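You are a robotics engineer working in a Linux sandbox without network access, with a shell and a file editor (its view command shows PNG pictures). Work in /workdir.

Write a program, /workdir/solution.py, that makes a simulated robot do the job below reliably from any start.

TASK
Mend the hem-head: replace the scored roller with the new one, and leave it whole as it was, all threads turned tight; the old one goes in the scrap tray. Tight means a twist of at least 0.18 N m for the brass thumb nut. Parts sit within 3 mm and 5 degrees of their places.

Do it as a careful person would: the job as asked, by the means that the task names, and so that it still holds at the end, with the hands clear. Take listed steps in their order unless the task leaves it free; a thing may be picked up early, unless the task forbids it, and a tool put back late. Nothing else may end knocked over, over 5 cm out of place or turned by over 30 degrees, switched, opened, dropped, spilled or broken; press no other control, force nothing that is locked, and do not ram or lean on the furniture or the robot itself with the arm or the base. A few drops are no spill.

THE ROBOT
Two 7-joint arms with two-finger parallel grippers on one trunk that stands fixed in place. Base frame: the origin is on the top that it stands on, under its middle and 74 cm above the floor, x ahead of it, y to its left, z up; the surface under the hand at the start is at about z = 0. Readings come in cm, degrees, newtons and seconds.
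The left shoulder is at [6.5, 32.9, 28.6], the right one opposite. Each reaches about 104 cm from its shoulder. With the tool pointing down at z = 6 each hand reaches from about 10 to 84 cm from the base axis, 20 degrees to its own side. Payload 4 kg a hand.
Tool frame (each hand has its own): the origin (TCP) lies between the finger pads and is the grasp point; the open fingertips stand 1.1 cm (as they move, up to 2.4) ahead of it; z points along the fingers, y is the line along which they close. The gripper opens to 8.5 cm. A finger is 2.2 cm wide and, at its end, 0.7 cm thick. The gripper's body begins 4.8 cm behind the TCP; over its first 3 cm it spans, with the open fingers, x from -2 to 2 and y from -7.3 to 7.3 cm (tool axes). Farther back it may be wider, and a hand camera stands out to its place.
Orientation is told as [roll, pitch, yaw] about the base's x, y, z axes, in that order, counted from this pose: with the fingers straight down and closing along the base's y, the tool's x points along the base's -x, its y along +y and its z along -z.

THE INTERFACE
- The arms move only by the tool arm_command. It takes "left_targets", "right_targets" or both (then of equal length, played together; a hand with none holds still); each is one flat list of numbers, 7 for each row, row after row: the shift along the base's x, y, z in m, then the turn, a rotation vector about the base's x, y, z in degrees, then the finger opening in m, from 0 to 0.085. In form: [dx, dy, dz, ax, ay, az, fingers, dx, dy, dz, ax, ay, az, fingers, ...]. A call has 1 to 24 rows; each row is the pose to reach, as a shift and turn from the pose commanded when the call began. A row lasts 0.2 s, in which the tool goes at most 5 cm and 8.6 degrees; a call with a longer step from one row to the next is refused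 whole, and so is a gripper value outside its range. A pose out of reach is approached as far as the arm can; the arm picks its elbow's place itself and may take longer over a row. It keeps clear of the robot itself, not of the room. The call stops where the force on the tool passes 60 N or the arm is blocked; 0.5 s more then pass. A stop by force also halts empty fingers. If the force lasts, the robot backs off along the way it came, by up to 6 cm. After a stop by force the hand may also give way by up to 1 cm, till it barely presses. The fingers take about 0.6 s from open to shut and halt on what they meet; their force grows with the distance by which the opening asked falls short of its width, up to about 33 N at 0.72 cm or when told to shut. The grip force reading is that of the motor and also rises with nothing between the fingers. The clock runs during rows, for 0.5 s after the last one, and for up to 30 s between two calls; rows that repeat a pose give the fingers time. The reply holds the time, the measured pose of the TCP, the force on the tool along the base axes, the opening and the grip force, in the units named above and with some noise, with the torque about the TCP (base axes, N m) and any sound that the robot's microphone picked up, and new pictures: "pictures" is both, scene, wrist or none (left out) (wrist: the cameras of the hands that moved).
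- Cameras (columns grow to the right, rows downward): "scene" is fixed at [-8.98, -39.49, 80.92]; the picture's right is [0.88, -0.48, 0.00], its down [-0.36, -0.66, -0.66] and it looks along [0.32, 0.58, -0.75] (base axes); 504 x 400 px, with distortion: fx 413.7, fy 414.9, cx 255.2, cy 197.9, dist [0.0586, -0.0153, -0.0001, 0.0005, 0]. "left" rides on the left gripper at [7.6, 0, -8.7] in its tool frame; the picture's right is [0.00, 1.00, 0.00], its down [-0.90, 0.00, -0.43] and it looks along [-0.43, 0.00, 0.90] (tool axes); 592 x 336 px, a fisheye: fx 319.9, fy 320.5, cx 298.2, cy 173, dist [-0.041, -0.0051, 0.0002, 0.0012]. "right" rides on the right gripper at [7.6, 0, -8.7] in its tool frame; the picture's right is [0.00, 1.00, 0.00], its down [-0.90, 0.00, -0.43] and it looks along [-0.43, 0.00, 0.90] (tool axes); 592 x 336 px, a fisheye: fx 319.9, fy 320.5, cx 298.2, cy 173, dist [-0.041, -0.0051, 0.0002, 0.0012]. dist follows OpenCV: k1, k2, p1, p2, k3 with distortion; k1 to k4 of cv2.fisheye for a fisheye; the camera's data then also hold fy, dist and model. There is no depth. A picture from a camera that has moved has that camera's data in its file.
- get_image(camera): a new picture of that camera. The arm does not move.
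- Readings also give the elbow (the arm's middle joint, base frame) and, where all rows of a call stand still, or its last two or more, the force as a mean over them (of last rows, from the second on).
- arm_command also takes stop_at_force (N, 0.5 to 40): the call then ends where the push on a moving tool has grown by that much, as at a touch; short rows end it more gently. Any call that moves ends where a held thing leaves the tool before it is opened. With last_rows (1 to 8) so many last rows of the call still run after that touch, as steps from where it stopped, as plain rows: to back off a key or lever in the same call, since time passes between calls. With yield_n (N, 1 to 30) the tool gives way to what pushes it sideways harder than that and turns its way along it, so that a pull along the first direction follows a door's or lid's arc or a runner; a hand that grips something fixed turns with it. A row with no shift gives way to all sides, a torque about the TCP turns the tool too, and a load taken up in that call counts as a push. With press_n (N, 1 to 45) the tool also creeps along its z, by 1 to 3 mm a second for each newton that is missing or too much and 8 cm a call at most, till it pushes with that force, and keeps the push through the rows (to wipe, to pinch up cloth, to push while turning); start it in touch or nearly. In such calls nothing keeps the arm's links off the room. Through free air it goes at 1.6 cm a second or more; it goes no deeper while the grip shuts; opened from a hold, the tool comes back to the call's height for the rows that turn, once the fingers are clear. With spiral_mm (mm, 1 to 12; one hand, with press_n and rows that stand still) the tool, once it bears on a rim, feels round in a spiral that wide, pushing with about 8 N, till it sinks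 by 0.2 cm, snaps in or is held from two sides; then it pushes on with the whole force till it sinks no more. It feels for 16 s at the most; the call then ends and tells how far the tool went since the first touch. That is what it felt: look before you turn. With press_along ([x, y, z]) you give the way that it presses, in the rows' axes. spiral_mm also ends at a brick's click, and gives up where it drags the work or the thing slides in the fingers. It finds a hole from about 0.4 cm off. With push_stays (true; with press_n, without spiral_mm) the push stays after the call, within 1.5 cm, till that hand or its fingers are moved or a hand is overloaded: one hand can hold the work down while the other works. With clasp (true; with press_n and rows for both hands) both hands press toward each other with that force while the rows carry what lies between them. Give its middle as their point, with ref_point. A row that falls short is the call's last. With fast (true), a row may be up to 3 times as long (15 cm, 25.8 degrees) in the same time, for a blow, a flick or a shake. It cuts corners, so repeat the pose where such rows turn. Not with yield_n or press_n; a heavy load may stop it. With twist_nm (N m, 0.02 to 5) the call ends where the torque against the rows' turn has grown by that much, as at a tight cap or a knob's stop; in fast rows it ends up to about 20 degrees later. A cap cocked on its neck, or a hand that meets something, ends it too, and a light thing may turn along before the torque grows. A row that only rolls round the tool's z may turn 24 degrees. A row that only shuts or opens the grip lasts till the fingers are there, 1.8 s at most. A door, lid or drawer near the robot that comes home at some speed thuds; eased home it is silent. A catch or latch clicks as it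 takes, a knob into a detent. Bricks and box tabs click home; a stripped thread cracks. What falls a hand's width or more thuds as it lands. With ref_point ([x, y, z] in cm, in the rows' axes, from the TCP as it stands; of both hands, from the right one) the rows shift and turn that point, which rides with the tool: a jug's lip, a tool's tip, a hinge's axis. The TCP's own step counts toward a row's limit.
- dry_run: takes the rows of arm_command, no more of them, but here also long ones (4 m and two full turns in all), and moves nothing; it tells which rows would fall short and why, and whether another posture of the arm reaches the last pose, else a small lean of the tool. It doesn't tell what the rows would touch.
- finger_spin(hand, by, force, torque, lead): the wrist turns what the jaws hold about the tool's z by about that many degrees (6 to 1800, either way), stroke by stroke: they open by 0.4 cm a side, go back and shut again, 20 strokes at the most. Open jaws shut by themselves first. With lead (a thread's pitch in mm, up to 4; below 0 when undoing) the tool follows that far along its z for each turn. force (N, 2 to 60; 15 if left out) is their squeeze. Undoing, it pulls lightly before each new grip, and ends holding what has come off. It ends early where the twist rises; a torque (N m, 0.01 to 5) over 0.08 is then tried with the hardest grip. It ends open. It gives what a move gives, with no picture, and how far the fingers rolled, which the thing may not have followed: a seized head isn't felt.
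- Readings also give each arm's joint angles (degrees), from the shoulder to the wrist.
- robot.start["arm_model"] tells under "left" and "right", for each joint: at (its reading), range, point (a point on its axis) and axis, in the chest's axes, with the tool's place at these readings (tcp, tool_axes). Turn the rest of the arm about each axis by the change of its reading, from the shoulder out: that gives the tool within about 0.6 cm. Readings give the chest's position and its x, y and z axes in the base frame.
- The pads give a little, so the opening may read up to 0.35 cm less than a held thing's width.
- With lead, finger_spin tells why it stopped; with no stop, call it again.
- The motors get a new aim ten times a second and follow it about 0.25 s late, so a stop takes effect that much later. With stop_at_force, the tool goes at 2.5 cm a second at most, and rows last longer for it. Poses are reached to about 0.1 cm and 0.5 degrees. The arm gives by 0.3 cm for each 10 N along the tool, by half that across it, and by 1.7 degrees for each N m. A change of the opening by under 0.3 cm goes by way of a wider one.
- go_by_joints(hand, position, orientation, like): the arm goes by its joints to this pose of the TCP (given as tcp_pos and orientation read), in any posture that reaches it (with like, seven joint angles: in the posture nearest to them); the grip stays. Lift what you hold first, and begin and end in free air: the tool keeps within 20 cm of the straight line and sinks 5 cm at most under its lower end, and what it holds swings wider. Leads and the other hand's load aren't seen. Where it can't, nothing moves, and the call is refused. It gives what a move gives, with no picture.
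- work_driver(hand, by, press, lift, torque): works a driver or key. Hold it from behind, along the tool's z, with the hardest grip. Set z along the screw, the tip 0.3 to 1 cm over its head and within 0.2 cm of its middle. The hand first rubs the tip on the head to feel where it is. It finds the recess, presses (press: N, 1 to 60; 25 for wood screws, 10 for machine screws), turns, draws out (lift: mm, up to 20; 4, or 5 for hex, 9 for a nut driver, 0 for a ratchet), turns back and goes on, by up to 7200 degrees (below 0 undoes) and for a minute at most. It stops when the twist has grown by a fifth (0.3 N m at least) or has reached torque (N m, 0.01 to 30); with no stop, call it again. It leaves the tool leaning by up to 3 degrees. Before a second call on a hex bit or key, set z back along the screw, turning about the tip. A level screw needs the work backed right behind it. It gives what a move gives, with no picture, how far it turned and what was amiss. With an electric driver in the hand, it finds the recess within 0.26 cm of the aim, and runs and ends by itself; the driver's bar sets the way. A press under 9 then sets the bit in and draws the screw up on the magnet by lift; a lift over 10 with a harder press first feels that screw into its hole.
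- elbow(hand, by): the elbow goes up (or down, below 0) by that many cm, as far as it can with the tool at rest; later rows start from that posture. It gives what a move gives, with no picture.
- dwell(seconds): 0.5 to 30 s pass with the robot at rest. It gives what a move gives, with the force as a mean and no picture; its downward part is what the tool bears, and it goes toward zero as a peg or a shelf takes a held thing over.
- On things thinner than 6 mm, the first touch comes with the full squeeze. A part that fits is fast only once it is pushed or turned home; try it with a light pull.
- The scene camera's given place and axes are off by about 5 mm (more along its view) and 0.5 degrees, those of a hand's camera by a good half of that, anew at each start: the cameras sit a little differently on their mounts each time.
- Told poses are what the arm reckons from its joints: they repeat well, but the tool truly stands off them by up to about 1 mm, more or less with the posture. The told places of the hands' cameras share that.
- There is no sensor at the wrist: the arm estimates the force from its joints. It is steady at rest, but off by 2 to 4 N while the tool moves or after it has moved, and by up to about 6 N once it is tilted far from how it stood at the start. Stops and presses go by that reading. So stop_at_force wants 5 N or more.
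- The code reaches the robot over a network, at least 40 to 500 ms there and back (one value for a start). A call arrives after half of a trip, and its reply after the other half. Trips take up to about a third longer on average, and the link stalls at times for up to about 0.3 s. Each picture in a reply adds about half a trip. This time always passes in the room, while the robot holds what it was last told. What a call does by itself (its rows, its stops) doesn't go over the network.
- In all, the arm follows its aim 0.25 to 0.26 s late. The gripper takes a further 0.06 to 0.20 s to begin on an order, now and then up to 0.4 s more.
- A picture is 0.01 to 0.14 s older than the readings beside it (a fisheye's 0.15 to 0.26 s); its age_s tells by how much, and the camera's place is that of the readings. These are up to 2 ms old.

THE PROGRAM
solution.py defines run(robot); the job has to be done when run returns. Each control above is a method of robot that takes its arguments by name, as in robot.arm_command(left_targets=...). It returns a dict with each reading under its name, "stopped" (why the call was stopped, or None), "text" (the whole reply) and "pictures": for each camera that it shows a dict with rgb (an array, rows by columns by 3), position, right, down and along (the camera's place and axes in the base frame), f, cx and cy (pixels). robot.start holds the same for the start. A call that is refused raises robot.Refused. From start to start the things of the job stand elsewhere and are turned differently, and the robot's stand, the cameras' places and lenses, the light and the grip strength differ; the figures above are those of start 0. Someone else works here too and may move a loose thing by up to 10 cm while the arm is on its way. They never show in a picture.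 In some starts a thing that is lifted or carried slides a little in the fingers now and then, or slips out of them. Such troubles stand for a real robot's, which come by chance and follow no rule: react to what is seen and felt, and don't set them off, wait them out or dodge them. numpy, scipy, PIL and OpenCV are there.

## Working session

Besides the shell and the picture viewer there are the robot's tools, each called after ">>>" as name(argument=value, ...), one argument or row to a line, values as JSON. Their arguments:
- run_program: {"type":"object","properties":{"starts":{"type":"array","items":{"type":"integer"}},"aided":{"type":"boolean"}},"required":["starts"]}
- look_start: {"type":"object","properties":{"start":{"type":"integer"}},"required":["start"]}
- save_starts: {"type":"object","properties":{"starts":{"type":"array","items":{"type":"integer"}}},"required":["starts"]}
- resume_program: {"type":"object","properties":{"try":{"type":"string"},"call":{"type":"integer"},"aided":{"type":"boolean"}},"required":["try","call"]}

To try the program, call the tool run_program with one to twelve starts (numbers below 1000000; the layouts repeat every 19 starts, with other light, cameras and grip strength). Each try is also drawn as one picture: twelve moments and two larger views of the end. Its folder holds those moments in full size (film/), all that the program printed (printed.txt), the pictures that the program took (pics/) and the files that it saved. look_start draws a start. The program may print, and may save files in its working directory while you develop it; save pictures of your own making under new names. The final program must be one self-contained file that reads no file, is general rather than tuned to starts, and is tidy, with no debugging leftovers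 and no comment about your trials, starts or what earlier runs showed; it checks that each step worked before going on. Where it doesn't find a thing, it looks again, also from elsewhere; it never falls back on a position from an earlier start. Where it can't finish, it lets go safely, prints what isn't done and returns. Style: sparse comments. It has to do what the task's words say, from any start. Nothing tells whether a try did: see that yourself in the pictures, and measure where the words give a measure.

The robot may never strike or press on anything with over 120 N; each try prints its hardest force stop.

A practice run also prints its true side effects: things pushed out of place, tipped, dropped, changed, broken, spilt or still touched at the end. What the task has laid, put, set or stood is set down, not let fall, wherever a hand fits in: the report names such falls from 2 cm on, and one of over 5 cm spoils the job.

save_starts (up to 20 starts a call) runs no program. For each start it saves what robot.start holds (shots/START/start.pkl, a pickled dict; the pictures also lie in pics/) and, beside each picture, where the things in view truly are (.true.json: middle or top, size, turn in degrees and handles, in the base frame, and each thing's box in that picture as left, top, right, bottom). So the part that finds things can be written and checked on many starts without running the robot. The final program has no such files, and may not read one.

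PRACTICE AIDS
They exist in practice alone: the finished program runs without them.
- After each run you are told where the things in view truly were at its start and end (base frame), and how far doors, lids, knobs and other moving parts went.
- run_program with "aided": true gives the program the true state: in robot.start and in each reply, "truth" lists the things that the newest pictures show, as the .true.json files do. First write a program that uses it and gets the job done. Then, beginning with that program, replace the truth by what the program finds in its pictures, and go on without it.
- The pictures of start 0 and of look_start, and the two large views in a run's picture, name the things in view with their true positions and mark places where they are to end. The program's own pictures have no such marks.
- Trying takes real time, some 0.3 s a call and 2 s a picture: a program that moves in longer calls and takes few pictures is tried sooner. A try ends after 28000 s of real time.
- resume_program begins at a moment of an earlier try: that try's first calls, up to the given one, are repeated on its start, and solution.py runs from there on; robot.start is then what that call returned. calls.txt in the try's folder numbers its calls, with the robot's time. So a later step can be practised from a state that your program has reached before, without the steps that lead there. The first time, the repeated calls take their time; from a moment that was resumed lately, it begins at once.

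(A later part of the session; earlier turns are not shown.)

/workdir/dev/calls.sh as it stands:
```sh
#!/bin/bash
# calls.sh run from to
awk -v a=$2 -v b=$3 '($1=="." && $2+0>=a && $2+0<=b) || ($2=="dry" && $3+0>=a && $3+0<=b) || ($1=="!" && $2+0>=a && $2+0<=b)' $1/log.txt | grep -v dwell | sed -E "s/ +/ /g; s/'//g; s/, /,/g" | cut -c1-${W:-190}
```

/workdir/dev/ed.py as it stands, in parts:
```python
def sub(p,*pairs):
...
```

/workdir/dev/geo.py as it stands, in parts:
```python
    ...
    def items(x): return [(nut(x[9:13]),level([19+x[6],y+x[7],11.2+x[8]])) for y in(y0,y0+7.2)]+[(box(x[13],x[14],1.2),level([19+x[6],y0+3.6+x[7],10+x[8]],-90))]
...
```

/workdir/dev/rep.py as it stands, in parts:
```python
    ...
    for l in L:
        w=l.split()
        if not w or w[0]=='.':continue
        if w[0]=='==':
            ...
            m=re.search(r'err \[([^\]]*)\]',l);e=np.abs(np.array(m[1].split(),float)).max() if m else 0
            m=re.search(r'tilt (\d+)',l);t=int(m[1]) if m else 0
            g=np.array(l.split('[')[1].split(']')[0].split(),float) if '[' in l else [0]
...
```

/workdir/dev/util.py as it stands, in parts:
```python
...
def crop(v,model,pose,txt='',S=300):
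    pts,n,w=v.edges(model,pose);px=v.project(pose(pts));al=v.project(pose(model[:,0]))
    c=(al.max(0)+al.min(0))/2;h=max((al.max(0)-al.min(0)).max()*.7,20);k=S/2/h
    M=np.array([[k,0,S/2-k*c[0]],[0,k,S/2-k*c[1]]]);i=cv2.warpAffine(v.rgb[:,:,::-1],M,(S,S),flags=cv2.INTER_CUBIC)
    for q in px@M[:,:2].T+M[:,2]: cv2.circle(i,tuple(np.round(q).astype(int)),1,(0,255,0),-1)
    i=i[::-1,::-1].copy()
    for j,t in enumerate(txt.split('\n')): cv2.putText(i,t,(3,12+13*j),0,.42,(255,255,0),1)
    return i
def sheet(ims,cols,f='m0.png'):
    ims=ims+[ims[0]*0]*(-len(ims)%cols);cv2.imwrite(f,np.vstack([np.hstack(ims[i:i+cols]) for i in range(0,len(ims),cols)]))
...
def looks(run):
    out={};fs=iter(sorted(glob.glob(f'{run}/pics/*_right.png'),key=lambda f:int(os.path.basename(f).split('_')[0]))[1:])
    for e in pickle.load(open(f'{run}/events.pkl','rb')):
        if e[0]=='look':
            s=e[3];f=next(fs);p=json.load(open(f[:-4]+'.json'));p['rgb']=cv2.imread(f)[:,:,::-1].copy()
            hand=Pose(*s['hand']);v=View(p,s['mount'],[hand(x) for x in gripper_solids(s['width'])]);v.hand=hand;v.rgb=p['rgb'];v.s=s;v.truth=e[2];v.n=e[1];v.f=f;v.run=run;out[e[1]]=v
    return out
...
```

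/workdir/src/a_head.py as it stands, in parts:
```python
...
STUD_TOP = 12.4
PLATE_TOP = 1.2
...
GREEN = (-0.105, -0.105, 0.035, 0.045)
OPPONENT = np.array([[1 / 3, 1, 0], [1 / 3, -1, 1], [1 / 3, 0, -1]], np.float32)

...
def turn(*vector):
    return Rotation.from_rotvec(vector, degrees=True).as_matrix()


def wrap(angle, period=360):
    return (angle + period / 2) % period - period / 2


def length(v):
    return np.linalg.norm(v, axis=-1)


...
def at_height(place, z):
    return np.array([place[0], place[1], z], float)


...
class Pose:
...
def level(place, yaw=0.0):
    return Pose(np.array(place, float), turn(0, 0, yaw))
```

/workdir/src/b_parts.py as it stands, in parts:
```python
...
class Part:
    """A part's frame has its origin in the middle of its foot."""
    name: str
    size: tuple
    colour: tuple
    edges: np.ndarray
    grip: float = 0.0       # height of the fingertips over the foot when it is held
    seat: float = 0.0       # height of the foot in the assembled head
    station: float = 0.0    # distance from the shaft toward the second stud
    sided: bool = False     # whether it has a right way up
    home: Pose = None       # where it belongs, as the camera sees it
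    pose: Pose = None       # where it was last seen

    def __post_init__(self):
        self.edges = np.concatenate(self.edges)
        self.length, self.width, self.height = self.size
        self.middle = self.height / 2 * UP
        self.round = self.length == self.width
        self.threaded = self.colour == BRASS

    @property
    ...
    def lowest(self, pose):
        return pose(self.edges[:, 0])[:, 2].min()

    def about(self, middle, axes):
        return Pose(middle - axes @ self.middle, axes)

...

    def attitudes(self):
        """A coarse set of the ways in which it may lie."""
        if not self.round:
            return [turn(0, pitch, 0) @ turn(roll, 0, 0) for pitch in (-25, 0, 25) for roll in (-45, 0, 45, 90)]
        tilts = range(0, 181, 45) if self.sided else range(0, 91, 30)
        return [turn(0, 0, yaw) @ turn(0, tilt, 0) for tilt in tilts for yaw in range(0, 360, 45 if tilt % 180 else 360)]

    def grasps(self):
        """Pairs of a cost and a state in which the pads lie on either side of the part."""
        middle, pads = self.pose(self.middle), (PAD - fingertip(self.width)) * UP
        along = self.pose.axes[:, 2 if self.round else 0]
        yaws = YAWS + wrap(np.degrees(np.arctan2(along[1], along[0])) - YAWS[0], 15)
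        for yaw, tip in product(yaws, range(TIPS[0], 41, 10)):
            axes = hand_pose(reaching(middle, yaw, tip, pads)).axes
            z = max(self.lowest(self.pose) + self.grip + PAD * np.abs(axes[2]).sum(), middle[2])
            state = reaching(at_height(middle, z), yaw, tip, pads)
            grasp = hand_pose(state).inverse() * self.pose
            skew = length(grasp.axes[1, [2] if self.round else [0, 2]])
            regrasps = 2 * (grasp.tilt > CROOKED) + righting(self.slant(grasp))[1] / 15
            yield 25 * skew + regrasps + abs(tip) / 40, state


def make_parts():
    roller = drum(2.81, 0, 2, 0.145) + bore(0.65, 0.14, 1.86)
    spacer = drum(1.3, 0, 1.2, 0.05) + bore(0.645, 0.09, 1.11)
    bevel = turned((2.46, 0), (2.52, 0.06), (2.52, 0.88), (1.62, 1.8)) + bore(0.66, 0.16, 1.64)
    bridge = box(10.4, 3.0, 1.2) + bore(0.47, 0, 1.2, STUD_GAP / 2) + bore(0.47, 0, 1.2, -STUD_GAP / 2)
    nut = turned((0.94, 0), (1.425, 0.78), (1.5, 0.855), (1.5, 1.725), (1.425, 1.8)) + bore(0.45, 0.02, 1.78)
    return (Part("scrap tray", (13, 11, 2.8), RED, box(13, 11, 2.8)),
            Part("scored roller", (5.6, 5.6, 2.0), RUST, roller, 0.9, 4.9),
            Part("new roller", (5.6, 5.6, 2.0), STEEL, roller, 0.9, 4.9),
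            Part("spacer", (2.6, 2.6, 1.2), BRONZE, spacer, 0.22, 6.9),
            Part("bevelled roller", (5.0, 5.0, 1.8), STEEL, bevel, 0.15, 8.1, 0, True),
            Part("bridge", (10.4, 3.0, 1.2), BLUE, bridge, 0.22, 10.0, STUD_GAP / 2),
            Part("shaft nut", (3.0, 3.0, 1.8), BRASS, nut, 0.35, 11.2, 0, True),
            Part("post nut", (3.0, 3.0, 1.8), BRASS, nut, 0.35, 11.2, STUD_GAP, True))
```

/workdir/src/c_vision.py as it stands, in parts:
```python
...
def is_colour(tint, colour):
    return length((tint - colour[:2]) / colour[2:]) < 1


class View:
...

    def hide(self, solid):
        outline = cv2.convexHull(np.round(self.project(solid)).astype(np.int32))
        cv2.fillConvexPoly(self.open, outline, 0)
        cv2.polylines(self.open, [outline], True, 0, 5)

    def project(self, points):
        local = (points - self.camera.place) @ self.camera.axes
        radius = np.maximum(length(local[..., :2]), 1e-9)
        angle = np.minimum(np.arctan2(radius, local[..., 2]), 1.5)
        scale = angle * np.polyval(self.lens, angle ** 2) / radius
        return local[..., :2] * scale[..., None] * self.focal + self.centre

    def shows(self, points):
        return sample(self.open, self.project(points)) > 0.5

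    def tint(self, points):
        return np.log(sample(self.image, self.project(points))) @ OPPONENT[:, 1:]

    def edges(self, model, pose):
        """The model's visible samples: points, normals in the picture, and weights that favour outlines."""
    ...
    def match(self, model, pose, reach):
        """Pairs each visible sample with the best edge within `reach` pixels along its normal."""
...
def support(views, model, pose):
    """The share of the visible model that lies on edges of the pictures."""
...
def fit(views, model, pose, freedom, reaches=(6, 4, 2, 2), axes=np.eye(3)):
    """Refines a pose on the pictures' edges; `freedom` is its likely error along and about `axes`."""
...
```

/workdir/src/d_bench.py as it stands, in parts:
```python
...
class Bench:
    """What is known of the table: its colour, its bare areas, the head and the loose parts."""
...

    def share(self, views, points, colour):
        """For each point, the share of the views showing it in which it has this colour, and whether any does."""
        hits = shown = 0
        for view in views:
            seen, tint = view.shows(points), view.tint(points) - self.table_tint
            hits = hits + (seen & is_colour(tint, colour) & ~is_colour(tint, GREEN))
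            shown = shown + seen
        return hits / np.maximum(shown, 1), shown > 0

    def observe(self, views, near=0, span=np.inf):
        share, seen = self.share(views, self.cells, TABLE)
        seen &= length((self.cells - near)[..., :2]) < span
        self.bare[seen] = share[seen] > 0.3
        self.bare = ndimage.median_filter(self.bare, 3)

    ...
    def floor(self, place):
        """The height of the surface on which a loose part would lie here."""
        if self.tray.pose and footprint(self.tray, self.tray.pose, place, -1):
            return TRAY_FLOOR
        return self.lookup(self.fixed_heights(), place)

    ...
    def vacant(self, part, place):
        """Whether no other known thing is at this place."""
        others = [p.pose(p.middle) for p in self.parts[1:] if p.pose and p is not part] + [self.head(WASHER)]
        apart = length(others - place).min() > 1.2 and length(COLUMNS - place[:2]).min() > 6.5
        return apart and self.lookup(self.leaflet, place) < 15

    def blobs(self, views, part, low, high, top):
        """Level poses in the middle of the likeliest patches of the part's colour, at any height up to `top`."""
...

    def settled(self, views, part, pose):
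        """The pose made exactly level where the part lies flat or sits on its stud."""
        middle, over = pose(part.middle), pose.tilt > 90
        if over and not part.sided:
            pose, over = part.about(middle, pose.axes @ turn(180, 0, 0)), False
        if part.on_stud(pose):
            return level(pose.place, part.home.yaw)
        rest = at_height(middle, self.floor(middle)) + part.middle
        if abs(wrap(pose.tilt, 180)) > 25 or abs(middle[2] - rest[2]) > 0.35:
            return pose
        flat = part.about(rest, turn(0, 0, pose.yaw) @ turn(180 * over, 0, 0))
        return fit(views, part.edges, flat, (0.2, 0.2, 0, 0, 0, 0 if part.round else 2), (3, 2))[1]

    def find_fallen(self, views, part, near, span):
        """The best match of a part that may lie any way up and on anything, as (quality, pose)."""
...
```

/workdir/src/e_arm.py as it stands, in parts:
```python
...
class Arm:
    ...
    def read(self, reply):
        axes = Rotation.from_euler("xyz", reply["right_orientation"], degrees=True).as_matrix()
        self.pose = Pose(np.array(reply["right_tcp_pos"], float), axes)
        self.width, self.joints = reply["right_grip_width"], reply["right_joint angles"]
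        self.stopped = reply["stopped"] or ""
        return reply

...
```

```bash
cd /workdir && python3 - <<'E'
s=open('/workdir/dev/rep.py').read()
s=s.replace("        w=l.split()\n","        l=re.sub(r'(hardest press of base, trunk or arm so far: \\d+ N|stops so far: \\d+|; the commanded pose.*|, approached as far as the arm can|\\(1 is at the shoulder\\))( \\| )?','',l)\n        w=l.split()\n        if len(w)==2:continue\n")
s=s.replace("t=int(m[1]) if m else 0","t=int(m[1]) if m else 0;t=t if 'nut' in step or 'bevel' in step else t%180")
open('/workdir/dev/rep.py','w').write(s)
E
cat > dev/j.sh <<'E'
#!/bin/bash
W=250 dev/calls.sh "$@" | grep -v 'stops so far: [0-9]*$' | grep -v 'every row is' | sed -E 's/ F \[[^]]*\] [-0-9.]+//; s/arm_c//; s/stop_at_force/s/' | cut -c1-140
E
chmod +x dev/j.sh; dev/j.sh runs/017_start6 120 150; echo; dev/j.sh runs/017_start6 203 211; echo; dev/j.sh runs/017_start6 249 253; echo;  dev/j.sh runs/017_start4 1 3; dev/j.sh runs/017_start4 18 31; echo; dev/j.sh runs/017_start2 431 440; MAX=200 python3 dev/rep.py 'runs/017_start6' | cut -c8-170 | sed -n '12,45p'
```

```text
 . 120  210.7 [32.13,-24.39,2.87] [-0.1,-40.0,-59.9] w 2.89 31.9 j [64,46,9,134,57,35,6] 
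 . 122  216.1 [26.85,-14.77,7.36] [54.5,-5.6,-139.9] w 2.89 31.6 j [97,51,22,118,26,55,-57] 
 . 123  220.8 [21.36,-4.77,6.52] [31.0,67.4,162.8] w 2.89 31.6 j [101,66,11,91,27,86,-147] 
 . 124  222.2 [20.56,-3.31,7.76] [0.3,73.1,130.2] w 2.89 31.9 j [102,67,12,87,27,91,-158] 
 . 127  224.6 [20.6,-3.34,4.81] [0.3,73.1,130.1] w 2.89 32.1 j [102,71,12,85,26,89,-159] 
 . 128  {s: 6} 226.9 [20.61,-3.33,2.63] [0.2,72.9,130.1] w 2.89 31.6 j [102,74,12,84,26,88,-159] STOP
 . 129  {s: 6} 228.0 [20.64,-3.33,2.59] [-0.5,72.7,129.5] w 2.89 31.7 j [102,74,12,84,26,87,-159] STOP
 . 130  229.1 [20.63,-3.32,2.62] [0.1,72.8,130.0] w 4.52 0.2 j [102,74,12,84,26,88,-159] 
 . 131  230.1 [18.11,-0.34,3.71] [0.3,73.1,130.2] w 4.52 0.2 j [102,74,9,77,26,95,-159] 
 . 133  234.4 [22.06,-4.97,5.29] [-0.2,-0.1,115.0] w 8.53 0.0 j [56,29,-5,129,7,22,-132] 
 . 137  238.9 [22.07,-4.96,5.32] [0.0,0.1,-159.9] w 8.53 0.2 j [39,33,-28,128,34,27,-75] 
 . 141  243.3 [22.05,-5.04,5.25] [-0.3,0.1,-75.0] w 8.53 0.0 j [24,41,-51,128,56,38,-11] 
 . 142 elbow {by: 20} 245.8 [22.05,-5.03,5.28] [-0.2,0.1,-75.0] w 8.53 0.1 j [52,30,-10,128,12,23,33] 
 . 146  250.5 [20.53,-3.18,5.25] [-0.2,0.1,-75.0] w 8.53 0.0 j [56,30,-10,127,12,24,30] 
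 . 150  255.0 [20.47,-3.17,6.73] [0.1,-0.2,-160.2] w 8.53 0.0 j [73,28,12,127,-13,27,-31] 

 . 203  {s: 6} 376.3 [19.0,15.9,15.08] [-0.1,-0.1,-80.0] w 2.89 31.6 j [59,38,-27,87,19,60,9] 
 . 204  377.1 [19.01,15.94,14.68] [0.0,-0.1,-80.0] w 2.89 31.5 j [59,39,-27,87,19,59,9] 
 . 205  {s: 10} 378.3 [18.97,15.98,15.65] [-0.1,-0.1,-80.0] w 2.89 31.8 j [59,38,-27,86,19,60,10] 
 . 207  383.3 [29.22,-18.32,26.19] [-34.3,77.3,-65.1] w 2.89 31.8 j [-36,73,-72,95,-4,93,103] 
 . 208  385.8 [30.95,-24.06,7.05] [178.7,86.7,148.5] w 2.89 31.8 j [-38,102,-61,78,11,104,121] STOP
 ! 208 the right forearm leant on something,up to 28 N | stops so far: 1 | stopped in row 8 (right hand): the arm was blocked; the commanded
 . 209  {s: 15} 387.8 [33.57,-25.52,6.99] [177.7,86.8,147.6] w 2.89 32.0 j [-36,102,-62,71,11,110,122] 
 . 211  392.7 [28.08,-16.65,25.56] [-57.8,31.9,-102.4] w 2.89 32.3 j [-31,50,-57,100,-11,87,71] 

 . 249  {s: 10} 444.8 [18.92,15.9,15.21] [0.0,-0.1,-140.1] w 4.89 31.8 j [82,35,12,88,-8,58,-28] 
 . 251  449.8 [25.98,-7.36,21.4] [-44.4,34.2,-90.3] w 4.89 32.0 j [-2,37,-29,105,-26,76,92] 
 . 252  454.5 [31.07,-24.06,6.05] [-177.6,87.8,152.4] w 4.89 31.7 j [-26,88,-32,78,-6,103,146] STOP
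 ! 252 the right forearm leant on something,up to 23 N | stops so far: 2 | stopped in row 20 (right hand): the arm was blocked; the commande
 . 253  {s: 15} 456.3 [33.69,-25.55,5.97] [-176.6,87.9,153.4] w 4.89 31.9 j [-25,89,-33,71,-6,109,146] 

 . 1  0.9 [37.44,3.89,28.49] [0.0,0.0,0.0] w 8.52 0.0 j [-2,4,21,89,-2,87,-157] 
 . 2 go_by {position: [10.0,84.0,38.0],orientation: [0,0,0],like: [85.51539399045538,28.25866652229021,0.0,55.676524683662365,-0.0,96.064808
 . 3  7.9 [27.94,9.99,33.0] [-0.2,-0.2,-10.1] w 8.52 0.0 j [62,24,-2,72,1,84,106] 
 . 18  30.9 [19.19,28.65,21.95] [0.3,0.0,180.0] w 8.52 0.1 j [87,50,26,47,-20,86,-68] 
 . 21  35.3 [19.18,28.63,17.07] [0.1,-0.1,135.1] w 8.52 0.0 j [91,53,35,54,-28,80,-108] 
 . 24  39.0 [19.15,28.64,17.02] [0.0,-0.1,-170.1] w 8.52 0.1 j [87,51,23,54,-18,78,-58] 
 . 27  42.9 [19.24,28.66,17.02] [-0.3,0.0,-115.0] w 8.52 0.0 j [82,51,12,53,-10,77,-8] 
 . 30  46.6 [19.17,28.7,17.01] [0.1,-0.1,-66.7] w 8.52 0.0 j [78,51,1,53,-1,77,36] 
 ! 30 right hand out of reach,approached as far as the arm can: row 7 (row 7: the arm would meet the other arm; short by 0.0 cm and 5.0 degr
 . 31  47.6 [19.17,28.69,17.02] [0.2,-0.1,-66.7] w 8.52 0.1 j [78,50,1,53,-1,76,36] 

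 . 432  722.8 [24.05,21.96,21.96] [0.0,-0.1,-99.9] w 8.47 0.1 j [73,40,3,64,-2,76,10] 
 . dry 435 right hand would fall short: row 3,4,5,6,7,8,9 (row 3: the arm would meet the other arm; short by 3.8 cm and 5.0 degrees; another
 . dry 436 right hand would fall short: row 3,4,5,6,7,8,9 (row 3: the arm would meet the other arm; short by 3.8 cm and 6.0 degrees; another
 . dry 437 right hand would fall short: row 3,4,5,6,7,8,9 (row 3: the arm would meet the other arm; short by 2.9 cm and 9.0 degrees; another
 . 439  730.0 [3.48,-22.21,21.97] [-0.1,0.1,-83.2] w 8.47 0.0 j [83,-24,-11,140,-5,64,7] 
 ! 439 right hand out of reach,approached as far as the arm can: row 18 (row 18: the arm would meet the robots body; short by 0.6 cm and 0.0
 . 440  730.8 [3.51,-22.16,21.98] [-0.2,0.0,-83.3] w 8.47 0.1 j [83,-24,-10,140,-5,64,7] 
side bevell | ! 252 the right forearm leant on something, up to 23 N | stopped in row 20 (right hand): the arm was blocked
er | ! 253 the right forearm leant on something, up to 24 N |
side bevell | ! 255 the right forearm leant on something, up to 16 N |
spacer [ 31 | == DROP spacer [ 31. -24. 6.82 43.94 76.11 -30. ] call 278 t 0
h spacer | fallen 295 spacer 0.76 [ 31.09 -20. 1.27] T 90 err [-0.01 -0.1 0.07] true [31.1, -19.9, 1.2] tilt 90 yaw -118.0
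h spacer | fallen 308 spacer 0.56 [ 31.21 -20.1 1.05] T 67 err [ 0.11 -0.2 -0.15] true [31.1, -19.9, 1.2] tilt 90 yaw -118.0
side spacer | choose [ 31.41 -20.18 2.38 3.62 9.32 -21.22] [0.71]
h spacer | fallen 328 spacer 0.55 [20.93 -4.26 1.8 ] T 49 err [-10.17 15.64 0.6 ] true [31.1, -19.9, 1.2] tilt 90 yaw -118.0
h spacer | fallen 341 spacer 0.35 [21.36 -2.91 4.1 ] T 50 err [-9.74 16.99 2.9 ] true [31.1, -19.9, 1.2] tilt 90 yaw -118.0
h spacer | find 361 spacer 0.52 [ 31.38 -21.11 0. ] [0. 0. 0.] err [ 0.28 -1.21 -0.6 ] true [31.1, -19.9, 1.2] tilt 90 yaw -118.0
h spacer | find 361 spacer 0.43 [ 30.91 -19.78 0. ] [0. 0. 0.] err [-0.19 0.12 -0.6 ] true [31.1, -19.9, 1.2] tilt 90 yaw -118.0
h spacer | find 361 spacer 0.44 [ 31.28 -20.57 0. ] [0. 0. 0.] err [ 0.18 -0.67 -0.6 ] true [31.1, -19.9, 1.2] tilt 90 yaw -118.0
h spacer | find 361 spacer 0.37 [ 30.61 -20.08 0. ] [0. 0. 0.] err [-0.49 -0.18 -0.6 ] true [31.1, -19.9, 1.2] tilt 90 yaw -118.0
h spacer | find 361 spacer 0.55 [16.52 48.25 0. ] [0. 0. 0.] err [-14.58 68.15 -0.6 ] true [31.1, -19.9, 1.2] tilt 90 yaw -118.0
h spacer | find 361 spacer 0.0
h spacer | fallen 394 spacer 0.52 [ 31.2 -20.1 1.04] T 66 err [ 0.1 -0.2 -0.16] true [31.1, -19.9, 1.2] tilt 90 yaw -118.0
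side spacer | choose [ 30.61 -19.7 2.55 -19.3 -28.28 -21.63] [2.69]
side spacer | confirm 400 0.55 [ 30.89 -19.86 0.8 ] [-60.8 40.4 -92.5] err [ 0.31 -0.17 -0.17] true [31.1, -19.9, 1.2] tilt 90 yaw -118.0
side spacer | choose [ 53.53 -38.12 2.51 3.34 44.89 -5. ] [-0.5]
side spacer | ! 414 the right forearm leant on something, up to 39 N | stopped in row 19 (right hand): the arm was blocked (forearm on something outside)
er | ! 415 the right forearm leant on something, up to 63 N | stopped in row 3 (right hand): the arm was blocked (forearm on something outside)
side spacer | choose [ 50.39 -36.87 1.79 -41.87 -59.8 -215. ] [2.12]
side spacer | ! 421 the right forearm leant on something, up to 19 N | stopped in row 2 (right hand): the arm was blocked
er | ! 422 the right forearm leant on something, up to 67 N | stopped in row 3 (right hand): the arm was blocked (forearm on something outside)
side spacer | choose [ 50.39 -36.87 1.79 -41.87 -59.8 -215. ] [2.12]
side spacer | ! 428 the right forearm leant on something, up to 13 N |
side spacer | ! 430 right hand out of reach: row 19 (row 19: joint 4, 6, 7 at its end ; short by 0.8 cm and 0.0 degrees) |
er | ! 431 right hand out of reach: row 2 (row 2: joint 4, 6, 7 at its end ; short by 0.6 cm and 0.0 degrees) |
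side spacer | choose [ 44.73 -36.49 1.79 -55.92 -46.92 -230. ] [1.8]
side spacer | lower gap 0.72
scored roll | == DROP scored roller [ 31. -24. 5.96 43.51 75.36 -30. ] call 458 t 0
h scored ro | fallen 475 scored roller 0.79 [ 33.16 -25.23 1.97] T 22 err [-0.04 -0.03 0.07] true [33.2, -25.2, 1.9] tilt 158 yaw 56.0
 scored rol | confirm 492 0.82 [ 33.04 -25.62 1.01] [ 6.5 21.2 92.7] err [-0.06 -0.06 0.03] true [33.2, -25.2, 1.9] tilt 158 yaw 56.0
side scored | choose [ 37.3 -37.11 2.27 7.56 20.78 -20. ] [3.91]
```

```bash
cd /workdir && nproc && cat > dev/t5.py <<'E'
exec(open('dev/util.py').read())
import time,re
from multiprocessing import Pool
cv2.setNumThreads(1)
NAMES={'scored roller':'scored roller','new roller':'new roller','spacer':'bronze spacer','bevelled roller':'bevelled pre-hem roller','bridge':'blue bearing bridge','shaft nut':'brass thumb nut','post nut':'brass thumb nut'}
def bench2(v):
    parts=make_parts();b=Bench(parts);s=v.s
    for p in parts: p.pose=s['poses'][p.name] and Pose(*s['poses'][p.name]);p.home=s['homes'][p.name] and Pose(*s['homes'][p.name])
    b.head=Pose(*s['head']);b.table_tint=s['tint'];lf=s['leaflet'].astype(float);bare=np.unpackbits(s['bare'])[:lf.size].reshape(lf.shape)>0
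    n,m=b.bare.shape;b.bare=bare[-n:,-m:];b.leaflet=lf[-n:,-m:]
    return b,{p.name:p for p in parts}
cases=[]
for run in [r for a in sys.argv[1:] for r in sorted(glob.glob(a))]:
    L=None;seen={}
    for l in open(run+'/log.txt'):
        m=re.match(r'  fallen (\d+) ([a-z ]+) ',l)
        if not m:continue
        L=L or looks(run);n=int(m[1]);vs=[v for k,v in L.items() if k<=n][-3:];vs=[v for v in vs if length((v.hand.place-vs[-1].hand.place)[:2])<1]
        b,P=bench2(vs[-1]);p=P[m[2]]
        ts=[t for v in vs for t in v.truth if t['name']==NAMES[p.name]]
        if 'nut' in p.name:
            o=P['post nut' if p.name=='shaft nut' else 'shaft nut'];ts=[t for t in ts if length(o.pose(o.middle)-t['centre'])>1.2]
        ts=[t for t in ts if np.abs(vs[-1].hand.place-t['centre'])[:2].max()<16]
        key=(p.name,str(ts[0]['centre']) if ts else tuple(vs[-1].hand.place.round(-1)));seen[key]=seen.get(key,0)+1
        if seen[key]<=2: cases.append((run,n,vs,p.name,ts[0] if ts else None))
def one(k):
    run,n,vs,name,t=cases[k];b,P=bench2(vs[-1]);p=P[name];t0=time.time();near=vs[-1].hand.place
    span=18 if not t or length((near-t['centre'])[:2])>.6 else 4
    q,pose=b.find_fallen(vs,p,near,span);c=pose(p.middle);tl=pose.tilt
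    if t:
        tt=t['tilt'] if p.sided else min(t['tilt'],180-t['tilt']);bad=length(c-t['centre'])>.25 or abs(tt-tl)>8 or q<.55
    else: bad=q>.42
    return bad,f"{run[5:]} {n} {name} q {q:.2f} {c.round(1)} T{tl:.0f} z{near[2]:.0f} | {t and (t['centre'],t['tilt'])} {time.time()-t0:.0f}s",[crop(v,p.edges,pose,f'{run[5:]} {n}\n{q:.2f} T{tl:.0f}',S=160) for v in (vs*2)[:3]],q,bool(t)
if __name__=='__main__':
    R=Pool(os.cpu_count()).map(one,range(len(cases)),1)
    for r in R:
        if r[0]:print(r[1])
    print(len(R),'cases; bad',sum(r[0] for r in R),'good q',np.percentile([r[3] for r in R if r[4] and not r[0]],[0,10,50]).round(2))
    ims=[i for r in R if r[0] for i in r[2]][:54]
    if ims:sheet(ims,9)
E
export OMP_NUM_THREADS=1; time python3 dev/t5.py 'runs/01[567]*'
```

```text
2
015_start3 737 bridge q 0.83 [39.7 24.3  0.6] T0 z20 | None 5s
016_start0 179 bridge q 0.00 [19.   9.6 10.6] T0 z23 | ([38.0, -11.8, 5.2], 90) 3s
016_start0 210 bridge q 0.00 [19.   9.6 10.6] T0 z23 | ([38.0, -11.8, 5.2], 90) 4s
017_start0 103 post nut q 0.63 [ 29.4 -23.3   0.8] T53 z17 | ([29.5, -23.1, 1.5], 90) 2s
017_start0 116 post nut q 0.58 [ 29.9 -23.3   1.3] T20 z12 | ([29.5, -23.1, 1.5], 90) 2s
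017_start0 284 bevelled roller q 0.81 [ 35.2 -25.8   0.9] T180 z17 | None 5s
017_start0 297 bevelled roller q 0.79 [ 35.1 -25.8   0.9] T180 z12 | None 6s
017_start0 330 bevelled roller q 0.91 [ 47.  -27.2   0.9] T0 z20 | None 4s
017_start0 343 bevelled roller q 0.79 [ 47.  -27.3   0.9] T0 z12 | None 4s
017_start0 370 spacer q 0.84 [ 32.2 -23.2   0.6] T0 z17 | None 4s
017_start0 383 spacer q 0.81 [ 32.2 -23.2   0.6] T0 z12 | None 5s
017_start2 401 new roller q 0.45 [17.2 -5.6  2.7] T90 z17 | ([30.6, -21.8, 2.8], 90) 4s
017_start2 464 new roller q 0.49 [17.2 -5.6  2.9] T86 z20 | ([30.6, -21.8, 2.8], 90) 5s
017_start6 308 spacer q 0.55 [ 31.2 -20.1   1. ] T67 z14 | ([31.1, -19.9, 1.2], 90) 2s
59 cases; bad 14 good q [0.64 0.7  0.79]
real	1m56.822s
user	3m36.031s
sys	0m1.878s
```

View /workdir/m0.png

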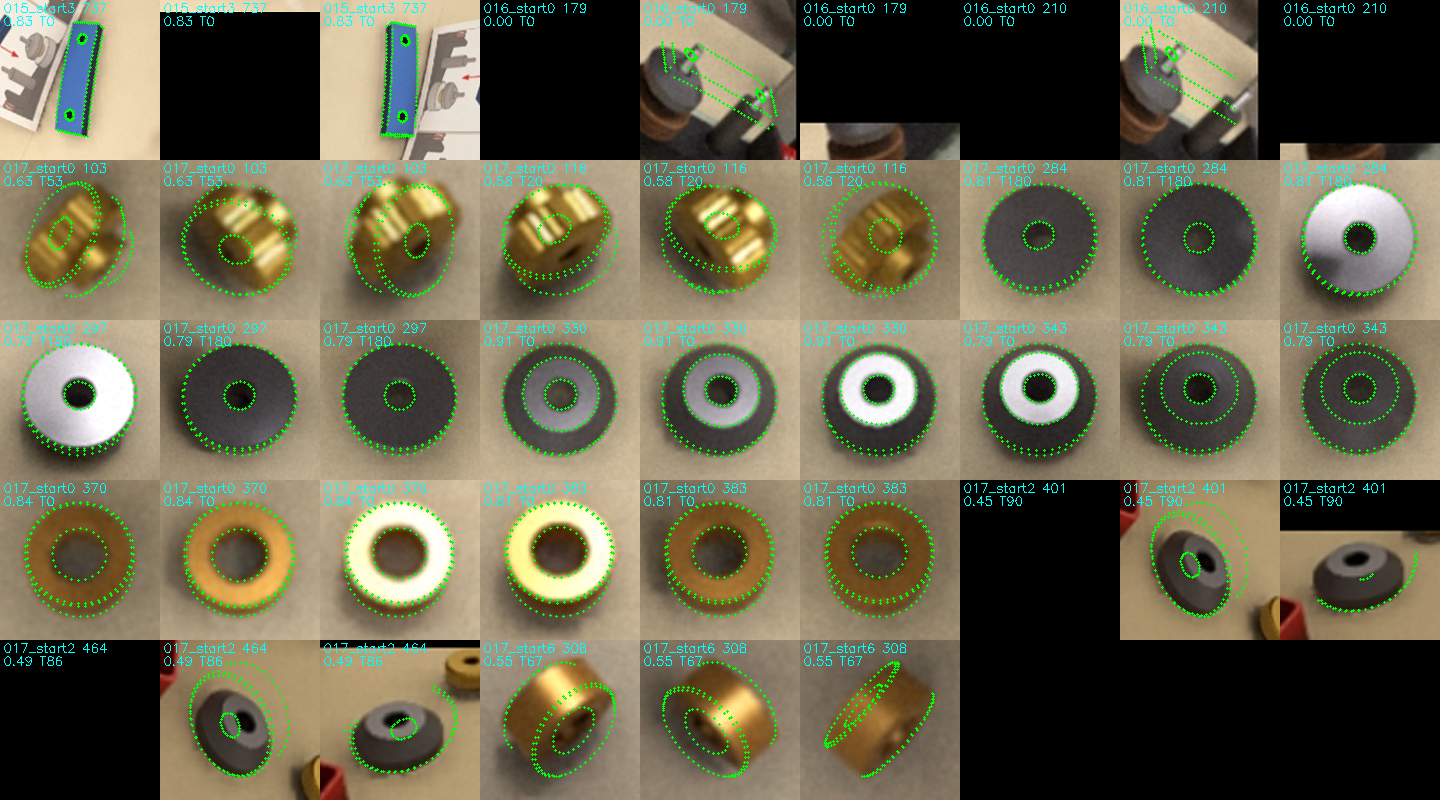

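```bash
cd /workdir && cat > /tmp/e.py <<'E'
exec(open('dev/ed.py').read())
sub('c_vision.py',(("    def hide(","    def project("),'''    def silhouette(self, solid, margin):
        outline = cv2.convexHull(np.round(self.project(solid)).astype(np.int32))
        mask = cv2.fillConvexPoly(np.zeros(self.open.shape, np.uint8), outline, 1)
        return cv2.polylines(mask, [outline], True, 1, 2 * margin + 1) > 0

    def hide(self, solid):
        self.open[self.silhouette(solid, 2)] = 0

    def overlap(self, mask, solid):
        """How well the solid's silhouette and the patch of the mask round it cover each other."""
        inside, around = (self.silhouette(solid, margin) & (self.open > 0) for margin in (0, 8))
        return np.count_nonzero(mask & inside) / max(np.count_nonzero(inside | mask & around), 1)

'''))
sub('b_parts.py',(("    def attitudes(","    def grasps("),'''    def attitudes(self, tilts):
        """A coarse set of the ways in which it may lie at these tilts."""
        yaws = range(0, 360, 45 if self.round else 90)
        return [turn(*tilt * turn(0, 0, yaw)[0]) for tilt in tilts for yaw in (yaws if tilt % 180 else [0])]

'''),
("    sided: bool = False     # whether it has a right way up\n","    rests: tuple = (0, 90)  # the tilts at which it can lie on a flat surface\n"),
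("        self.round = self.length == self.width\n","        self.round = self.length == self.width\n        self.sided = 180 in self.rests\n"),
("8.1, 0, True)","8.1, 0, (0, 90, 180))"),("11.2, 0, True)","11.2, 0, (0, 46, 90, 180))"),("STUD_GAP, True)","STUD_GAP, (0, 46, 90, 180))"))
sub('d_bench.py',(("    def share(","    def observe"),'''    def has_colour(self, tint, colour):
        return is_colour(tint - self.table_tint, colour) & ~is_colour(tint - self.table_tint, GREEN)

    def share(self, views, points, colour):
        """For each point, the share of the views showing it in which it has this colour, and whether any does."""
        hits = shown = 0
        for view in views:
            seen = view.shows(points)
            hits = hits + (seen & self.has_colour(view.tint(points), colour))
            shown = shown + seen
        return hits / np.maximum(shown, 1), shown > 0

'''),
(("    def settled(",None),'''    def guesses(self, views, part, near, span):
        """Rough poses of a fallen part, each with its freedom and with how much it is favoured."""
        for z in np.arange(part.seat, STUD_TOP, 1.0):
            yield level(at_height(part.home.place, z), part.home.yaw), (0.1, 0.1, 0.5, 0, 0, 0), 1.2
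        for blob in islice(self.blobs(views, part, near - span, near + span, STUD_TOP + 2), 3):
            for axes in part.attitudes(part.rests):
                pose = part.about(blob.place, blob.axes @ axes)
                pose.place[2] += min(self.floor(blob.place), PLATE_TOP) - part.lowest(pose)
                yield pose, (1, 1, 0, 0, 0, 20), 1.15
            for axes in part.attitudes((0, 30, 70, 110, 150, 180) if part.sided else (0, 30, 70)):
                yield part.about(blob.place, blob.axes @ axes), (1, 1, 1, 20, 20, 20), 1.0

    def find_fallen(self, views, part, near, span):
        """The best match of a part that may lie any way up and on anything, as (quality, pose)."""
        for view, other in product(views, self.parts[1:]):
            if other is not part and other.pose and not other.on_head:
                view.hide(other.pose(other.edges[:, 0]))
        masks = [self.has_colour(np.log(v.image) @ OPPONENT[:, 1:], part.colour) | (v.image[..., 1] > GLARE) for v in views]
        found = [(0.0, part.home)]
        for guess, freedom, favour in self.guesses(views, part, near, span):
            pose = fit(views, part.edges, guess, freedom, (9, 6, 4, 2, 2))[1]
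            if self.vacant(part, pose(part.middle)) and part.lowest(pose) > -0.4:
                scores = [support([view], part.edges, pose) * view.overlap(mask, pose(part.edges[:, 0])) ** 2
                          for view, mask in zip(views, masks)]
                found.append((favour * np.average(sorted(scores), weights=(0.3, 1, 1)[-len(views):]), pose))
        self.found = found
        return max(found, key=first)


'''))
sub('a_head.py',("OPPONENT =","GLARE = 258\nOPPONENT ="))
s=open('dev/t5.py').read()
s=s.replace("ts=[t for v in vs for t in v.truth","ts=[t for v in vs+[w for k,w in L.items() if k>n][:0] for t in v.truth").replace("q<.55","q<.45").replace("bad=q>.42","bad=.22<q<.5").replace("{time.time()-t0:.0f}s\"","{time.time()-t0:.0f}s rival {max([(round(a,2),round(o.tilt)) for a,o in b.found if length(o(p.middle)-c)>.5 or abs(wrap(o.tilt-tl,360 if p.sided else 180))>15]+[(0,0)])}\"").replace("        if r[0]:print(r[1])","        if r[0] or os.environ.get('ALL'):print(r[1].replace('np.float64',''))")
open('dev/t5.py','w').write(s)
E
python3 /tmp/e.py; export OMP_NUM_THREADS=1; ALL=1 python3 dev/t5.py 'runs/01[567]*' | cut -c5-
```

```text
start1 161 shaft nut q 0.68 [24.7  6.7  0.9] T0 z15 | ([24.7, 6.6, 0.9], 0) 8s rival ((0.57), 19)
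start1 173 shaft nut q 0.68 [24.6  6.7  0.9] T0 z12 | ([24.7, 6.6, 0.9], 0) 7s rival ((0.51), 24)
start1 224 bridge q 0.75 [27.3  5.3  0.6] T0 z16 | ([27.3, 5.3, 0.6], 0) 6s rival ((0.14), 90)
start1 237 bridge q 0.77 [27.3  5.3  0.6] T0 z12 | ([27.3, 5.3, 0.6], 0) 4s rival ((0.48), 31)
start1 304 spacer q 0.60 [28.5 21.9  0.6] T0 z15 | ([28.5, 21.9, 0.6], 0) 5s rival ((0.41), 25)
start1 316 spacer q 0.51 [28.5 21.9  0.6] T0 z12 | ([28.5, 21.9, 0.6], 0) 2s rival ((0.35), 22)
start1 426 bevelled roller q 0.72 [22.3  3.1  0.9] T0 z15 | ([22.3, 3.1, 0.9], 0) 8s rival ((0.21), 180)
start1 438 bevelled roller q 0.62 [22.3  3.1  0.9] T0 z12 | ([22.3, 3.1, 0.9], 0) 6s rival ((0.15), 180)
start3 162 shaft nut q 0.41 [21.3 12.   2.1] T0 z20 | ([21.3, 12.0, 2.1], 0) 8s rival ((0.36), 15)
start3 175 shaft nut q 0.35 [21.3 12.   2.1] T0 z16 | ([21.3, 12.0, 2.1], 0) 8s rival ((0.27), 165)
start3 737 bridge q 0.56 [39.7 24.3  0.6] T0 z20 | None 4s rival ((0.4), 90)
start3 749 bridge q 0.85 [39.6 24.3  0.6] T0 z20 | ([39.6, 24.3, 0.6], 180) 4s rival ((0.33), 0)
start0 179 bridge q 0.00 [19.   9.6 10.6] T0 z23 | ([38.0, -11.8, 5.2], 90) 3s rival ((0.0), 0)
start0 210 bridge q 0.03 [ 37.4 -10.2   5.2] T90 z23 | ([38.0, -11.8, 5.2], 90) 4s rival ((0.02), 90)
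start2 156 shaft nut q 0.66 [ 35.7 -18.6   1.3] T46 z8 | ([35.6, -18.6, 1.2], 46) 4s rival ((0.35), 74)
start2 168 shaft nut q 0.62 [ 35.7 -18.6   1.3] T46 z8 | ([35.6, -18.6, 1.2], 46) 4s rival ((0.4), 14)
start2 216 bridge q 0.84 [38.1 -7.3  0.6] T0 z17 | ([38.0, -7.3, 0.6], 0) 4s rival ((0.43), 33)
start2 228 bridge q 0.68 [38.  -7.3  0.6] T3 z22 | ([38.0, -7.3, 0.6], 0) 4s rival ((0.3), 0)
start2 279 bevelled roller q 0.68 [ 37.8 -15.8   0.9] T180 z17 | ([37.7, -15.8, 0.9], 180) 8s rival ((0.56), 164)
start2 291 bevelled roller q 0.70 [ 37.8 -15.8   0.9] T180 z12 | ([37.7, -15.8, 0.9], 180) 3s rival ((0.4), 161)
start2 349 bevelled roller q 0.69 [ 27.8 -11.5   0.9] T180 z8 | ([27.7, -11.4, 0.9], 180) 8s rival ((0.41), 1)
start2 361 bevelled roller q 0.72 [ 27.8 -11.5   0.9] T180 z8 | ([27.7, -11.4, 0.9], 180) 3s rival ((0.42), 1)
start6 93 post nut q 0.00 [19.  23.2 12.1] T0 z30 | None 0s rival ((0.0), 0)
start0 103 post nut q 0.44 [ 29.5 -23.1   1.5] T90 z17 | ([29.5, -23.1, 1.5], 90) 4s rival ((0.29), 73)
start0 116 post nut q 0.43 [ 29.4 -23.1   1.5] T90 z12 | ([29.5, -23.1, 1.5], 90) 4s rival ((0.24), 62)
start0 221 bridge q 0.66 [36.7 -3.4  0.6] T0 z20 | ([36.7, -3.4, 0.6], 180) 5s rival ((0.23), 90)
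start0 234 bridge q 0.72 [36.6 -3.4  0.6] T0 z20 | ([36.7, -3.4, 0.6], 180) 4s rival ((0.29), 0)
start0 284 bevelled roller q 0.66 [ 35.1 -25.8   0.9] T180 z17 | None 8s rival ((0.48), 163)
start0 297 bevelled roller q 0.67 [ 35.1 -25.8   0.9] T180 z12 | None 8s rival ((0.35), 3)
start0 330 bevelled roller q 0.69 [ 47.  -27.2   0.9] T0 z20 | None 7s rival ((0.28), 180)
start0 343 bevelled roller q 0.61 [ 46.9 -27.3   0.9] T0 z12 | None 6s rival ((0.18), 180)
start0 370 spacer q 0.41 [ 32.2 -23.2   0.6] T0 z17 | None 4s rival ((0.25), 23)
start0 383 spacer q 0.47 [ 32.2 -23.2   0.6] T0 z12 | None 3s rival ((0.33), 24)
start0 596 shaft nut q 0.68 [ 28.  -22.1   0.9] T0 z17 | ([28.1, -22.2, 0.9], 0) 11s rival ((0.52), 172)
start0 609 shaft nut q 0.70 [ 28.  -22.1   0.9] T0 z12 | ([28.1, -22.2, 0.9], 0) 8s rival ((0.56), 23)
start0 1500 post nut q 0.70 [28.4 -4.2  1.3] T46 z9 | ([28.5, -4.3, 1.2], 46) 4s rival ((0.45), 132)
start0 1512 post nut q 0.70 [28.5 -4.2  1.3] T46 z9 | ([28.5, -4.3, 1.2], 46) 4s rival ((0.45), 133)
start2 162 shaft nut q 0.61 [ 33.6 -25.5   0.9] T180 z17 | ([33.5, -25.4, 0.9], 180) 4s rival ((0.51), 164)
start2 175 shaft nut q 0.58 [ 33.6 -25.5   0.9] T180 z12 | ([33.5, -25.4, 0.9], 180) 4s rival ((0.49), 162)
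start2 207 shaft nut q 0.73 [ 43.4 -15.8   0.9] T0 z5 | ([43.4, -15.7, 0.9], 0) 4s rival ((0.49), 178)
start2 219 shaft nut q 0.71 [ 43.4 -15.8   0.9] T0 z7 | ([43.4, -15.7, 0.9], 0) 4s rival ((0.51), 178)
start2 284 spacer q 0.28 [22.3 -2.9  2.6] T8 z15 | ([22.2, -2.9, 2.6], 0) 4s rival ((0.23), 0)
start2 296 spacer q 0.45 [22.2 -2.9  2.7] T5 z12 | ([22.2, -2.9, 2.6], 0) 1s rival ((0.39), 24)
start2 340 scored roller q 0.72 [13.5 -2.   1.9] T24 z18 | ([13.4, -2.0, 2.0], 24) 2s rival ((0.45), 0)
start2 352 scored roller q 0.74 [13.5 -2.   2. ] T25 z12 | ([13.4, -2.0, 2.0], 24) 2s rival ((0.33), 0)
start2 401 new roller q 0.21 [ 30.7 -21.8   2.8] T90 z17 | ([30.6, -21.8, 2.8], 90) 2s rival ((0.06), 90)
start2 414 new roller q 0.17 [28.7  8.4  3.3] T70 z12 | None 4s rival ((0.16), 90)
start2 464 new roller q 0.23 [ 30.7 -21.8   2.8] T90 z20 | ([30.6, -21.8, 2.8], 90) 2s rival ((0.06), 48)
start2 477 new roller q 0.12 [28.   8.3  4.9] T37 z12 | None 4s rival ((0.11), 90)
start6 102 post nut q 0.53 [ 32.5 -25.1   0.9] T180 z17 | ([32.6, -25.0, 0.9], 180) 4s rival ((0.48), 162)
start6 114 post nut q 0.57 [ 32.5 -25.1   0.9] T180 z17 | ([32.6, -25.0, 0.9], 180) 4s rival ((0.49), 165)
start6 144 post nut q 0.61 [20.5 -3.2  1.3] T46 z5 | ([20.5, -3.1, 1.2], 46) 4s rival ((0.39), 0)
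start6 157 post nut q 0.67 [20.5 -3.2  1.3] T46 z7 | ([20.5, -3.1, 1.2], 46) 4s rival ((0.42), 13)
start6 295 spacer q 0.43 [ 31.1 -20.    1.3] T90 z17 | ([31.1, -19.9, 1.2], 90) 2s rival ((0.23), 58)
start6 308 spacer q 0.51 [ 31.1 -20.    1.3] T90 z14 | ([31.1, -19.9, 1.2], 90) 2s rival ((0.28), 66)
start6 475 scored roller q 0.67 [ 33.2 -25.2   2. ] T23 z17 | ([33.2, -25.2, 1.9], 158) 2s rival ((0.51), 7)
start6 487 scored roller q 0.68 [ 33.2 -25.2   2. ] T24 z19 | ([33.2, -25.2, 1.9], 158) 2s rival ((0.49), 6)
start6 571 new roller q 0.53 [28.2  1.8  1. ] T0 z12 | ([28.2, 1.8, 1.0], 0) 4s rival ((0.13), 38)
start6 583 new roller q 0.52 [28.2  1.7  1. ] T0 z12 | ([28.2, 1.8, 1.0], 0) 2s rival ((0.26), 15)
ases; bad 12 good q [0.45 0.53 0.68]
```

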